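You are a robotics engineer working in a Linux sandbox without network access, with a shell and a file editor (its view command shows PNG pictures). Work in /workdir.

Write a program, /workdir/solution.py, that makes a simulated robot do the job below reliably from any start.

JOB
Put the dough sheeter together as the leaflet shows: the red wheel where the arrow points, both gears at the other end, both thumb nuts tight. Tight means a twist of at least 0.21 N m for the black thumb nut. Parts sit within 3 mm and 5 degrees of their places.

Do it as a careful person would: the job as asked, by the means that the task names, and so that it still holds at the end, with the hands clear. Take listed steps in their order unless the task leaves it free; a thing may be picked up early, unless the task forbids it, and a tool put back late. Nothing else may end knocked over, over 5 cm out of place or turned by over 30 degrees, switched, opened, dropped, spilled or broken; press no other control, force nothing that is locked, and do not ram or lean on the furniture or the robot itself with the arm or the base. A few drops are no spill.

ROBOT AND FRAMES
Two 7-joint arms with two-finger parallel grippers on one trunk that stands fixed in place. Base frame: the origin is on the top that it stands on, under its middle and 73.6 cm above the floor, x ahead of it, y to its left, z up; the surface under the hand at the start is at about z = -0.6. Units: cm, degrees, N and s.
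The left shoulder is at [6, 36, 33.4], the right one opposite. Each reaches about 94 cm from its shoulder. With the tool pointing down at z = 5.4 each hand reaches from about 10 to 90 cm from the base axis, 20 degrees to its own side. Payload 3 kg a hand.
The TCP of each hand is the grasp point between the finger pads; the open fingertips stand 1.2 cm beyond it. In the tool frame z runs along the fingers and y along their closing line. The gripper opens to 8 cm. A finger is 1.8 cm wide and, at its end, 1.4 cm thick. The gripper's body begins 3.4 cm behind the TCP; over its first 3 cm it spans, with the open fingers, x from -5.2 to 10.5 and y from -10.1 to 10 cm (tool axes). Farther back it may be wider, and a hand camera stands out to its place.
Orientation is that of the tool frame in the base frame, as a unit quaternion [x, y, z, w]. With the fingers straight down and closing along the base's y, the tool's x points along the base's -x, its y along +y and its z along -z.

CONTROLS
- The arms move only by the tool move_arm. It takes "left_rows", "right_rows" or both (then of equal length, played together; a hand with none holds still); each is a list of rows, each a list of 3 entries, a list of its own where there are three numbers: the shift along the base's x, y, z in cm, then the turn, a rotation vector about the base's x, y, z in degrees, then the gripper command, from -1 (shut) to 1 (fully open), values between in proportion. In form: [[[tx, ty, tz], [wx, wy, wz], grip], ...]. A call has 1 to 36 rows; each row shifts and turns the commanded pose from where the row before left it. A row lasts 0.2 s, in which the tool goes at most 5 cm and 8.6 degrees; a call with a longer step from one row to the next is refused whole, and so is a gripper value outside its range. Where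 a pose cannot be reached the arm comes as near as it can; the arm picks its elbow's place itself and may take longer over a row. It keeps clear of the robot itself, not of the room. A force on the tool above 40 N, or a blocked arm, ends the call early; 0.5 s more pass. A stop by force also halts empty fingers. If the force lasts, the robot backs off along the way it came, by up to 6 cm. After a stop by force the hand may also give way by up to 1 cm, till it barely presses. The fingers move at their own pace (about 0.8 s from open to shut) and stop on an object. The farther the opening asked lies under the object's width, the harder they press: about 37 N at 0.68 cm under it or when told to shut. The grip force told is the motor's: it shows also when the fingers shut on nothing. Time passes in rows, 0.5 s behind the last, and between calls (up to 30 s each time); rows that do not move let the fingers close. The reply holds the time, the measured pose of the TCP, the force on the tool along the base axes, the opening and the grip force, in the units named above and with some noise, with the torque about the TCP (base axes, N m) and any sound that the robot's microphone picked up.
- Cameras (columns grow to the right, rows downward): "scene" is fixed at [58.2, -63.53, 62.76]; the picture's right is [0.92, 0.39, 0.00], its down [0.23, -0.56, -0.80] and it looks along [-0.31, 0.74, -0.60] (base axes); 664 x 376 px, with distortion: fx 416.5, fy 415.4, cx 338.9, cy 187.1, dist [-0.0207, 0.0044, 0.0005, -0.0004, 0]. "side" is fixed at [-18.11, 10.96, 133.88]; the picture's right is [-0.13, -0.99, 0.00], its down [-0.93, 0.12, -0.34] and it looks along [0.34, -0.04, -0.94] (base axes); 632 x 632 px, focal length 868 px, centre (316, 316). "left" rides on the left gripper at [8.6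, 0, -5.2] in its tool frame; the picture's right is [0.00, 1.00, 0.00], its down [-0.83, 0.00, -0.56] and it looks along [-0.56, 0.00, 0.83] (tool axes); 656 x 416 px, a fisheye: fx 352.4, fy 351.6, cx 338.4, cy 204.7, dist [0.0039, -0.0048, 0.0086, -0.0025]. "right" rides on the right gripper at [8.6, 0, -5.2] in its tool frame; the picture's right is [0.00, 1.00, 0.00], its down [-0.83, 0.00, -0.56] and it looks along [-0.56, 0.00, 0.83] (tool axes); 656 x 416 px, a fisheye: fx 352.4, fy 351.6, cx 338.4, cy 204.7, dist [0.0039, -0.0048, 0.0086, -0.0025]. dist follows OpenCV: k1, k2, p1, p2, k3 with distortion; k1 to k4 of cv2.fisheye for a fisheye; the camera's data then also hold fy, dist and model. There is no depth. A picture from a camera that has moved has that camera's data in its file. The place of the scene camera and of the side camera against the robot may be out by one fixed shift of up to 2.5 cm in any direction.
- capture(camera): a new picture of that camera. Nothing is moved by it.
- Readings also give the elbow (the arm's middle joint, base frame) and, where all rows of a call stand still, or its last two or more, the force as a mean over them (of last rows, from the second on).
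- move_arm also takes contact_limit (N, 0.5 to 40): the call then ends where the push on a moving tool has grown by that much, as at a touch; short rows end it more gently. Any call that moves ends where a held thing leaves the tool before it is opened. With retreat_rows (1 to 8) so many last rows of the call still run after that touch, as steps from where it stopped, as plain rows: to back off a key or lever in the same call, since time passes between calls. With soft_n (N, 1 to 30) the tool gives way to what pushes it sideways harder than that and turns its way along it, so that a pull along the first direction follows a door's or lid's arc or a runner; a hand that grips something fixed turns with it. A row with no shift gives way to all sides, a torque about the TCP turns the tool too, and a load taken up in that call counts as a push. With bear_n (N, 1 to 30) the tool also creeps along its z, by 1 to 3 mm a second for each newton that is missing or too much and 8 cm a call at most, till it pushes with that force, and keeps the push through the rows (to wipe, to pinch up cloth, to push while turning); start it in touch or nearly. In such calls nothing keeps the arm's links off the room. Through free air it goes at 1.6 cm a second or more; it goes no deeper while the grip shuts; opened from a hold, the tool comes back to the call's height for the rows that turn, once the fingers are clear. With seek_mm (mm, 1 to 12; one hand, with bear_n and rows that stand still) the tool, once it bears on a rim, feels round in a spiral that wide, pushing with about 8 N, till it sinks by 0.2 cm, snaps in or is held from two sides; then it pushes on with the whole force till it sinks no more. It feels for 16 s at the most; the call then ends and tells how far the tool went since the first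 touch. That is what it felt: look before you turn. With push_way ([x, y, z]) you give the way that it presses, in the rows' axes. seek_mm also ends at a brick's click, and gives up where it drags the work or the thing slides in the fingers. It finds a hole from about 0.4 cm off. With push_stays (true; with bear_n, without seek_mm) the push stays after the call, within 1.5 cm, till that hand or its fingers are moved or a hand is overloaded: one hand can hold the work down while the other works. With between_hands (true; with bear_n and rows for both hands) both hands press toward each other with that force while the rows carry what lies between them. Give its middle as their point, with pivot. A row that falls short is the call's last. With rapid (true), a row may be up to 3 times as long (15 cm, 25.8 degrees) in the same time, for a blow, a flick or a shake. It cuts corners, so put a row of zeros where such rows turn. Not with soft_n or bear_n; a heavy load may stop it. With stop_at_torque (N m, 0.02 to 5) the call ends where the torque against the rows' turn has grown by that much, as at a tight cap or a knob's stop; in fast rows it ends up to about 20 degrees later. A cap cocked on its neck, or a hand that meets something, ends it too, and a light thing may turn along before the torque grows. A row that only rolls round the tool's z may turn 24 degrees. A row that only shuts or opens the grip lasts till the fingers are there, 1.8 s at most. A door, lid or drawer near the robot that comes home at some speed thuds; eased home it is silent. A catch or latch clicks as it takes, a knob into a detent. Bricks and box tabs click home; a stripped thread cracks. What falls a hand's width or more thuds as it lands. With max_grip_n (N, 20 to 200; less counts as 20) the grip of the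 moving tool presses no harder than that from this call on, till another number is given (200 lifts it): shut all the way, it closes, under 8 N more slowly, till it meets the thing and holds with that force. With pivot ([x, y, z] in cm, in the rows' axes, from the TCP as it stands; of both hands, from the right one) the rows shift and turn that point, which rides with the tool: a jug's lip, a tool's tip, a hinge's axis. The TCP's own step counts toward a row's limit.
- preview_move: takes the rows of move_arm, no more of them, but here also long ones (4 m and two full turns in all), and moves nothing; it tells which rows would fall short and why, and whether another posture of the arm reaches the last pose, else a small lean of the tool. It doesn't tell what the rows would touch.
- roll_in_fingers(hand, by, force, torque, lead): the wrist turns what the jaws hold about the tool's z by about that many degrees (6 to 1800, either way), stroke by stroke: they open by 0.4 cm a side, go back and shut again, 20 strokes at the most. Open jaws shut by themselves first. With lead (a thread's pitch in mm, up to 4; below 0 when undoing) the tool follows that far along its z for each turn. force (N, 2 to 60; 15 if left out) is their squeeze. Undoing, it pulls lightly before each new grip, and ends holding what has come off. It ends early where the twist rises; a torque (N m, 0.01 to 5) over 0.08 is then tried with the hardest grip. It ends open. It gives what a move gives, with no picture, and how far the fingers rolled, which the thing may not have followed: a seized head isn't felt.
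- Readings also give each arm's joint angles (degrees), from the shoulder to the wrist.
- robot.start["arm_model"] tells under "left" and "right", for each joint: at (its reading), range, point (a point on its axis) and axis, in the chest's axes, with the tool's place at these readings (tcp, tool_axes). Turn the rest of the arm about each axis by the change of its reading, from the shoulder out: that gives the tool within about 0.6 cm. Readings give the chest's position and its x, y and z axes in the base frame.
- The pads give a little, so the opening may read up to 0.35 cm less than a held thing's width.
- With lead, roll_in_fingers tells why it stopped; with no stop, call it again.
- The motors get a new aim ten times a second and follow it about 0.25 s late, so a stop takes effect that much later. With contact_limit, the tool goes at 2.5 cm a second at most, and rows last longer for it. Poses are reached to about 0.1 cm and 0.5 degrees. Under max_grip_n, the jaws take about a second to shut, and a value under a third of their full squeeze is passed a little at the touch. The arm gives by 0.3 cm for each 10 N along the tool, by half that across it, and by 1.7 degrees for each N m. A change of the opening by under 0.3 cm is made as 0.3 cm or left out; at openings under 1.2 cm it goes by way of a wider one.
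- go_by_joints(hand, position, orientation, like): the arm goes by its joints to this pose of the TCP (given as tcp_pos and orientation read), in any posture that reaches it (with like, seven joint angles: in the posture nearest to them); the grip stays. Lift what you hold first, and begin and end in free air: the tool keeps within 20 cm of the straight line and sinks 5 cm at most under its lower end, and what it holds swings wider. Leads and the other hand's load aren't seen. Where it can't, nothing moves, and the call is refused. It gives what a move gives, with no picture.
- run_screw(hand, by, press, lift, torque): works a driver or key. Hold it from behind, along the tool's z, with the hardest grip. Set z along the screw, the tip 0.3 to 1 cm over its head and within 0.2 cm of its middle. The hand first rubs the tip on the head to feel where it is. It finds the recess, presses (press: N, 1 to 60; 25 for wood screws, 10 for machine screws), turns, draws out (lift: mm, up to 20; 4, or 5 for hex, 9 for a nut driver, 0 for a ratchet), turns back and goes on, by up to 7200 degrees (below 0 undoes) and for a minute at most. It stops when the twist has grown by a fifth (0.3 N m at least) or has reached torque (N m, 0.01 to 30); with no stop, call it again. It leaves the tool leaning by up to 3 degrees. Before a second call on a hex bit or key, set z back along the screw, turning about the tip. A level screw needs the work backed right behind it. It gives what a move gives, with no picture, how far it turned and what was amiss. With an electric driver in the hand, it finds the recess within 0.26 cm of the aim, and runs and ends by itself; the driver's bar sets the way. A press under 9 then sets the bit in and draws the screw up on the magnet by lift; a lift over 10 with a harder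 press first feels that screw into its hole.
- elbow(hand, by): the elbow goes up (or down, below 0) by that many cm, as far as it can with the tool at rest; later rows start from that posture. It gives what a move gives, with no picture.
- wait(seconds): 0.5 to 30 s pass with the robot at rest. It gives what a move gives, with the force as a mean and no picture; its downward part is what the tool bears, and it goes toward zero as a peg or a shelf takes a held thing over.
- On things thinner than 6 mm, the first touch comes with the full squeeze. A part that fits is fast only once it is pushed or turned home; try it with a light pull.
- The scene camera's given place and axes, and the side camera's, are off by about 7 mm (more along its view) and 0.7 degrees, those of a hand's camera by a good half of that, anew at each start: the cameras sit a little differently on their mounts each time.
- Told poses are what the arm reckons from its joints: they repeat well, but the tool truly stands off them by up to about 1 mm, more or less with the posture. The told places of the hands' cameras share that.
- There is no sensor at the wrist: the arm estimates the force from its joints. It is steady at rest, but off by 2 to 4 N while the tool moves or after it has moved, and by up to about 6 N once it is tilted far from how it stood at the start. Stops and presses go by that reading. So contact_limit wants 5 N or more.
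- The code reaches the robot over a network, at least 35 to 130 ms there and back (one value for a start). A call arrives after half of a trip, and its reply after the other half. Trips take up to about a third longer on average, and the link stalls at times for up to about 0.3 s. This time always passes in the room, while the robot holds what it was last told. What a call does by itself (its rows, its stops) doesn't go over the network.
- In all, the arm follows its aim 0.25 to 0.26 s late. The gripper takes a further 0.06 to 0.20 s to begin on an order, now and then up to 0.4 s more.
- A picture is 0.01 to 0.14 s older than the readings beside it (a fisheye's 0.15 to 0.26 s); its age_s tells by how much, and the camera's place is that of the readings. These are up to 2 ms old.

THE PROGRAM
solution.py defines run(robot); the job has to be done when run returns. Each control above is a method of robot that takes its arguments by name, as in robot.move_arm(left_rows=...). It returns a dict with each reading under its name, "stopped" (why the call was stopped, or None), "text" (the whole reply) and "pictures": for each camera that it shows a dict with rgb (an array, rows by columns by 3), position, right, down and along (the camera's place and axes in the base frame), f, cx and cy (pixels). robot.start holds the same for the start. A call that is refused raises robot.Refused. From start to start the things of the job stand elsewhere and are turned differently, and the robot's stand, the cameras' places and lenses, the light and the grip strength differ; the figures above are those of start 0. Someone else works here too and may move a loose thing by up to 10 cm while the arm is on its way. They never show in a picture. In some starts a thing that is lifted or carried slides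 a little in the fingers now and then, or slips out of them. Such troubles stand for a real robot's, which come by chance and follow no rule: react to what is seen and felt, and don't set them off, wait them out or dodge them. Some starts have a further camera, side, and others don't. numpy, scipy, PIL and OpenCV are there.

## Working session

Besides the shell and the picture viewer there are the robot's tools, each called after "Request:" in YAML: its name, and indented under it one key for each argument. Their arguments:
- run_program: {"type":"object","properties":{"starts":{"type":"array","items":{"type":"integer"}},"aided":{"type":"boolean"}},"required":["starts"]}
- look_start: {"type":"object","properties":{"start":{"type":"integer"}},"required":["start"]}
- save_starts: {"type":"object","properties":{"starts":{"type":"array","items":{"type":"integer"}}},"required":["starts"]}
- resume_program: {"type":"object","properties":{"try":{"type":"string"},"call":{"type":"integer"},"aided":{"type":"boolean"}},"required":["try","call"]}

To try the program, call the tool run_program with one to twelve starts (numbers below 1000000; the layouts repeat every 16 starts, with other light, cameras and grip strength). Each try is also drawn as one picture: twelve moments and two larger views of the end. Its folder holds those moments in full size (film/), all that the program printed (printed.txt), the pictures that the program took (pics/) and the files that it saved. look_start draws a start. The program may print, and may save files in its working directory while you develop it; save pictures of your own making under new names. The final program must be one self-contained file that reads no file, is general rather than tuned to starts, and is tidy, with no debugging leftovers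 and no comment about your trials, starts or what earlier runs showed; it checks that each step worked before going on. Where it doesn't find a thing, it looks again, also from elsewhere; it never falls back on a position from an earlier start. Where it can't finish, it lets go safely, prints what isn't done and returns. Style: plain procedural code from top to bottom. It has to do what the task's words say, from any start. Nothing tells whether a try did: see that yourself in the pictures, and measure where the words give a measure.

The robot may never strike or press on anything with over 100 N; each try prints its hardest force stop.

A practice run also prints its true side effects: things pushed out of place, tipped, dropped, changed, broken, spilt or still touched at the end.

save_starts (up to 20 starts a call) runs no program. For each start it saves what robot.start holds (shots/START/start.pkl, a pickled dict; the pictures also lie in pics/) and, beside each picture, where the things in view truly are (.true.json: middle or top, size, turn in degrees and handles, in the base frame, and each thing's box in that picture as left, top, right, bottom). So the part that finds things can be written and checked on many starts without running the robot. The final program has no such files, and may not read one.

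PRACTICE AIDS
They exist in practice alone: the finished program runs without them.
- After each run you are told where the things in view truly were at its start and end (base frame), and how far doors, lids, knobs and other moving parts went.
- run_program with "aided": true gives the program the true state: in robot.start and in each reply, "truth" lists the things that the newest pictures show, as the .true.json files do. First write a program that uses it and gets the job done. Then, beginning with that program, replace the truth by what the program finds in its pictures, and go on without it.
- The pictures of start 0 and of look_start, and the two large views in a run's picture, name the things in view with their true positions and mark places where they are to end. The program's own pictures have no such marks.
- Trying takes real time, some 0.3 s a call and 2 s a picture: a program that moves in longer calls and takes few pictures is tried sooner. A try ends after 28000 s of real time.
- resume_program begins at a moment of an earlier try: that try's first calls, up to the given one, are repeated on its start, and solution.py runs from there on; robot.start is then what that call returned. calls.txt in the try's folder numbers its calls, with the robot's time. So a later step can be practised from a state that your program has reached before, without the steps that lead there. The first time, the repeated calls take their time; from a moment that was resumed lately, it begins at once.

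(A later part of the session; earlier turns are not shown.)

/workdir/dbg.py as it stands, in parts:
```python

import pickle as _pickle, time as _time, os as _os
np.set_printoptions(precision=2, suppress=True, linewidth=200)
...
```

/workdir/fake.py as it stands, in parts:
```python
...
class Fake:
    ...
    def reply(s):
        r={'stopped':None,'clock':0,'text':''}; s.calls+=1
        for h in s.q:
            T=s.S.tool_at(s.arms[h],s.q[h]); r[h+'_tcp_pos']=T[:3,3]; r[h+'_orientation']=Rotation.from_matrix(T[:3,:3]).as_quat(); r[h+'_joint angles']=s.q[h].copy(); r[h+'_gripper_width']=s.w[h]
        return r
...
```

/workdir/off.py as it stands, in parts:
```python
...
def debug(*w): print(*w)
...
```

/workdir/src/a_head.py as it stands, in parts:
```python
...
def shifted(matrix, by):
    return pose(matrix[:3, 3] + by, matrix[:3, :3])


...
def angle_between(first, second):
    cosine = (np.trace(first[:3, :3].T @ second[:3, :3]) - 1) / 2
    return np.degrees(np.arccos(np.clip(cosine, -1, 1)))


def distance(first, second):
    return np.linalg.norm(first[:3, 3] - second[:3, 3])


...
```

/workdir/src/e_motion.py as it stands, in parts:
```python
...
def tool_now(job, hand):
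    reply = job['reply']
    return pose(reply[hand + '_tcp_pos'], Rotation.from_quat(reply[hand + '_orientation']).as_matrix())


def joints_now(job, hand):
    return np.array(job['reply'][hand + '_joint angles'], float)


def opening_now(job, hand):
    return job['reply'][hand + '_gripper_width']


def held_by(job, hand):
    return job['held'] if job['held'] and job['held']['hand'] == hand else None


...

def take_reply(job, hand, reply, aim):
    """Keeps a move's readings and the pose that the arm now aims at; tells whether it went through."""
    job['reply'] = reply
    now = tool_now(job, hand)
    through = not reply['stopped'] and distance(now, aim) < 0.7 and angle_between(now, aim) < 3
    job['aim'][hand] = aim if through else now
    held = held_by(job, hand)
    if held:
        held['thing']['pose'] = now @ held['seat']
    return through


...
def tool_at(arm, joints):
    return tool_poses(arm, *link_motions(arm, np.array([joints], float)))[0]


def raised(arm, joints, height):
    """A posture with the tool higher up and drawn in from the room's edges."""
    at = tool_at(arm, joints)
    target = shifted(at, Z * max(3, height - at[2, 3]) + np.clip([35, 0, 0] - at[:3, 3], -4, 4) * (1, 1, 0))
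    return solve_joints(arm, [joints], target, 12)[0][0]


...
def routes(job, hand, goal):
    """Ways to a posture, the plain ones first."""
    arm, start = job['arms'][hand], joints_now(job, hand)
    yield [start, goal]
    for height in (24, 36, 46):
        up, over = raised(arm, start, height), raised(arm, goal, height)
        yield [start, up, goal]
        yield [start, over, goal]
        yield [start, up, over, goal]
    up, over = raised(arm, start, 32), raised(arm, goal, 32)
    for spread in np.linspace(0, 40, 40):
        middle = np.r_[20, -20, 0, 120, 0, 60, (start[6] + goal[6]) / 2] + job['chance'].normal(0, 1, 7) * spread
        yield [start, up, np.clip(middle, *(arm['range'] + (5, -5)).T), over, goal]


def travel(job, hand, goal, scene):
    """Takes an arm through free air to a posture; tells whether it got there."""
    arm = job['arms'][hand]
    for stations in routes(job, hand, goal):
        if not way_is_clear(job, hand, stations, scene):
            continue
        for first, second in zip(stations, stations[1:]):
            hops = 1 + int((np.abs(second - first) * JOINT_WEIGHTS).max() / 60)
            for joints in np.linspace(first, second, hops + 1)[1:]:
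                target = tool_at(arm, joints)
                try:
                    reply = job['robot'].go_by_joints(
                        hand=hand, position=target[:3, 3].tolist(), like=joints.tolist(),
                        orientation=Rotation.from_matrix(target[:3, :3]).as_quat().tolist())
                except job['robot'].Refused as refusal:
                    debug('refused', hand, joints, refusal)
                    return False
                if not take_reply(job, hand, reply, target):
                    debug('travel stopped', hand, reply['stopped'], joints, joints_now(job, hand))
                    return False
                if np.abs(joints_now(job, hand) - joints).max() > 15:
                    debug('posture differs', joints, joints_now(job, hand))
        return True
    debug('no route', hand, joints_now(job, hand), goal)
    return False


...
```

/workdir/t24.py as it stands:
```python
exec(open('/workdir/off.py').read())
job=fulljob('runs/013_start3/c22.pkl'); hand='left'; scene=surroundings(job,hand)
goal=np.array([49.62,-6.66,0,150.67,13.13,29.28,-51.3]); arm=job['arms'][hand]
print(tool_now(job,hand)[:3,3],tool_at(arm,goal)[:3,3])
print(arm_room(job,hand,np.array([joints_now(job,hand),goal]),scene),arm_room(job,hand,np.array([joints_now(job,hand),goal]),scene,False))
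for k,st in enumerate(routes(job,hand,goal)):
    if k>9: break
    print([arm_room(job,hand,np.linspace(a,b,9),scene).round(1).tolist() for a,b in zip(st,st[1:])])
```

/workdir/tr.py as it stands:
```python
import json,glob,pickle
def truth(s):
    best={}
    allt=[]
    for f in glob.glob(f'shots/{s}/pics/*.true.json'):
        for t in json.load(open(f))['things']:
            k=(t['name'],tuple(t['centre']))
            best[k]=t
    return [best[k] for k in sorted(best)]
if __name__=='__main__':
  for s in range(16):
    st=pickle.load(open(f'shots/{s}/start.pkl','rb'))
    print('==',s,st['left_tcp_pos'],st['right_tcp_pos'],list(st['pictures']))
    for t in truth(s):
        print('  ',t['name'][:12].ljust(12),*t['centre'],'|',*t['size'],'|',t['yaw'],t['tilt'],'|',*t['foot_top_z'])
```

```bash
cd /workdir; export OMP_NUM_THREADS=1; cp -r src src_ctx4; python3 - <<'EOF'
import re
p='src/e_motion.py'; s=open(p).read()
s=s.replace('''def take_reply(job, hand, reply, aim):
    """Keeps a move's readings and the pose that the arm now aims at; tells whether it went through."""
    job['reply'] = reply
    now = tool_now(job, hand)
    through = not reply['stopped'] and distance(now, aim) < 0.7 and angle_between(now, aim) < 3
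    job['aim'][hand] = aim if through else now
    held = held_by(job, hand)
    if held:
        held['thing']['pose'] = now @ held['seat']
    return through
''','''def take_reply(job, hand, reply, aim=None):
    """Keeps a move's readings and the pose that the arm now aims at; tells whether it went through."""
    job['reply'] = reply
    now = tool_now(job, hand)
    aim = now if aim is None else aim
    through = not reply['stopped'] and distance(now, aim) < 0.7 and angle_between(now, aim) < 3
    debug_move(job, hand, through, aim)
    job['aim'][hand] = aim if through else now
    held = held_by(job, hand)
    if held:
        held['thing']['pose'] = now @ held['seat']
        if opening_now(job, hand) < 0.45 * held['opening']:
            raise InterruptedError('the ' + held['thing']['kind'] + ' slipped out of the fingers')
    return through
''')
s=s.replace('''def raised(arm, joints, height):
    """A posture with the tool higher up and drawn in from the room's edges."""
    at = tool_at(arm, joints)
    target = shifted(at, Z * max(3, height - at[2, 3]) + np.clip([35, 0, 0] - at[:3, 3], -4, 4) * (1, 1, 0))''','''def raised(arm, joints, height, inward):
    """A posture with the tool higher up and drawn in from the room's edges."""
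    at = tool_at(arm, joints)
    target = shifted(at, Z * max(4, height - at[2, 3]) + np.clip([35, 0, 0] - at[:3, 3], -inward, inward) * (1, 1, 0))''')
s=s.replace('''    for height in (24, 36, 46):
        up, over = raised(arm, start, height), raised(arm, goal, height)
        yield [start, up, goal]
        yield [start, over, goal]
        yield [start, up, over, goal]
    up, over = raised(arm, start, 32), raised(arm, goal, 32)
    for spread in np.linspace(0, 40, 40):
        middle = np.r_[20, -20, 0, 120, 0, 60, (start[6] + goal[6]) / 2] + job['chance'].normal(0, 1, 7) * spread
        yield [start, up, np.clip(middle, *(arm['range'] + (5, -5)).T), over, goal]
''','''    for height, inward in ((22, 0), (28, 4), (34, 0), (44, 4)):
        up, over = raised(arm, start, height, inward), raised(arm, goal, height, inward)
        yield [start, up, goal]
        yield [start, over, goal]
        yield [start, up, over, goal]
    for spread in np.linspace(0, 40, 60):
        up, over = (raised(arm, joints, job['chance'].uniform(15, 40), job['chance'].choice((0, 4))) for joints in (start, goal))
        middle = np.r_[20, -20, 0, 120, 0, 60, (start[6] + goal[6]) / 2] + job['chance'].normal(0, 1, 7) * spread
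        yield [start, up, np.clip(middle, *(arm['range'] + (5, -5)).T), over, goal]
''')
s=s.replace('''                except job['robot'].Refused as refusal:
                    debug('refused', hand, joints, refusal)
                    return False
                if not take_reply(job, hand, reply, target):
                    debug('travel stopped', hand, reply['stopped'], joints, joints_now(job, hand))
                    return False
                if np.abs(joints_now(job, hand) - joints).max() > 15:
                    debug('posture differs', joints, joints_now(job, hand))
''','''                except job['robot'].Refused:
                    debug('refused', hand, joints, _sys.exc_info()[1])
                    return False
                if not take_reply(job, hand, reply, target):
                    return False
''')
open(p,'w').write(s)
p='dbg.py'; s=open(p).read()
s=s.replace("import pickle as _pickle,","import sys as _sys, pickle as _pickle,")
s+='''

def debug_move(job, hand, through, aim):
    if not through:
        now, r = tool_now(job, hand), job['reply']
        debug('  !', _sys._getframe(3).f_code.co_name, _sys._getframe(2).f_code.co_name, hand, (r['stopped'] or 'short')[:90], now[:3, 3], 'off', now[:3, 3] - aim[:3, 3], round(angle_between(now, aim), 1), 'F', r[hand + '_wrist_force'], 'w', r[hand + '_gripper_width'])
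    for line in job['reply']['text'].split('\\n'):
        if 'sound' in line or 'heard' in line or 'thud' in line or 'crack' in line:
            debug('  sound:', line[:150])
'''
open(p,'w').write(s)
open('off.py','a').write('def debug_move(*a): pass\n')
EOF
python3 t24.py | head -8; python3 mont.py 2>&1 | head -3; cat mont.py | head -30
```

```text
[40.69 16.47 10.77] [34.73  1.37 20.04]
[1.93 1.82] [6. 6.]
[[1.9, -0.6, -0.5, -0.5, -0.5, 0.3, 1.0, 0.4, 1.8]]
[[1.9, 2.0, 1.9, 2.0, 2.7, 3.7, 4.0, 4.7, 5.7], [5.7, 3.3, 2.7, 2.5, 2.9, 3.5, 2.3, 1.8, 1.8]]
[[1.9, -0.5, -0.5, -0.5, 0.9, 2.7, 2.3, 3.9, 5.8], [5.8, 5.3, 4.8, 4.3, 3.8, 3.3, 2.8, 2.3, 1.8]]
[[1.9, 2.0, 1.9, 2.0, 2.7, 3.7, 4.0, 4.7, 5.7], [5.7, 3.8, 3.7, 3.9, 4.6, 5.5, 5.0, 5.3, 5.8], [5.8, 5.3, 4.8, 4.3, 3.8, 3.3, 2.8, 2.3, 1.8]]
[[1.9, 1.3, 0.9, 1.9, 2.0, 3.6, 5.6, 6.0, 6.0], [6.0, 6.0, 6.0, 6.0, 5.8, 5.2, 3.7, 2.6, 1.8]]
[[1.9, -0.5, -0.5, 0.2, 2.7, 3.4, 4.8, 6.0, 6.0], [6.0, 6.0, 6.0, 6.0, 5.7, 4.7, 3.7, 2.8, 1.8]]
Traceback (most recent call last):
  File "/workdir/mont.py", line 13, in <module>
    mont(sys.argv[4:],sys.argv[1],int(sys.argv[2]),float(sys.argv[3]))
import sys,cv2,numpy as np
def mont(files,out,cols,scale=1):
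    ims=[cv2.imread(f) for f in files]
    h=max(i.shape[0] for i in ims);w=max(i.shape[1] for i in ims)
    rows=(len(ims)+cols-1)//cols
    M=np.zeros((rows*h,cols*w,3),np.uint8)
    for k,i in enumerate(ims):
        i=i.copy(); cv2.putText(i,files[k][-34:],(3,14),0,0.45,(0,255,255),1)
        M[k//cols*h:k//cols*h+i.shape[0],k%cols*w:k%cols*w+i.shape[1]]=i
    if scale!=1: M=cv2.resize(M,None,fx=scale,fy=scale,interpolation=cv2.INTER_AREA if scale<1 else cv2.INTER_CUBIC)
    cv2.imwrite(out,M)
if __name__=='__main__':
    mont(sys.argv[4:],sys.argv[1],int(sys.argv[2]),float(sys.argv[3]))
```

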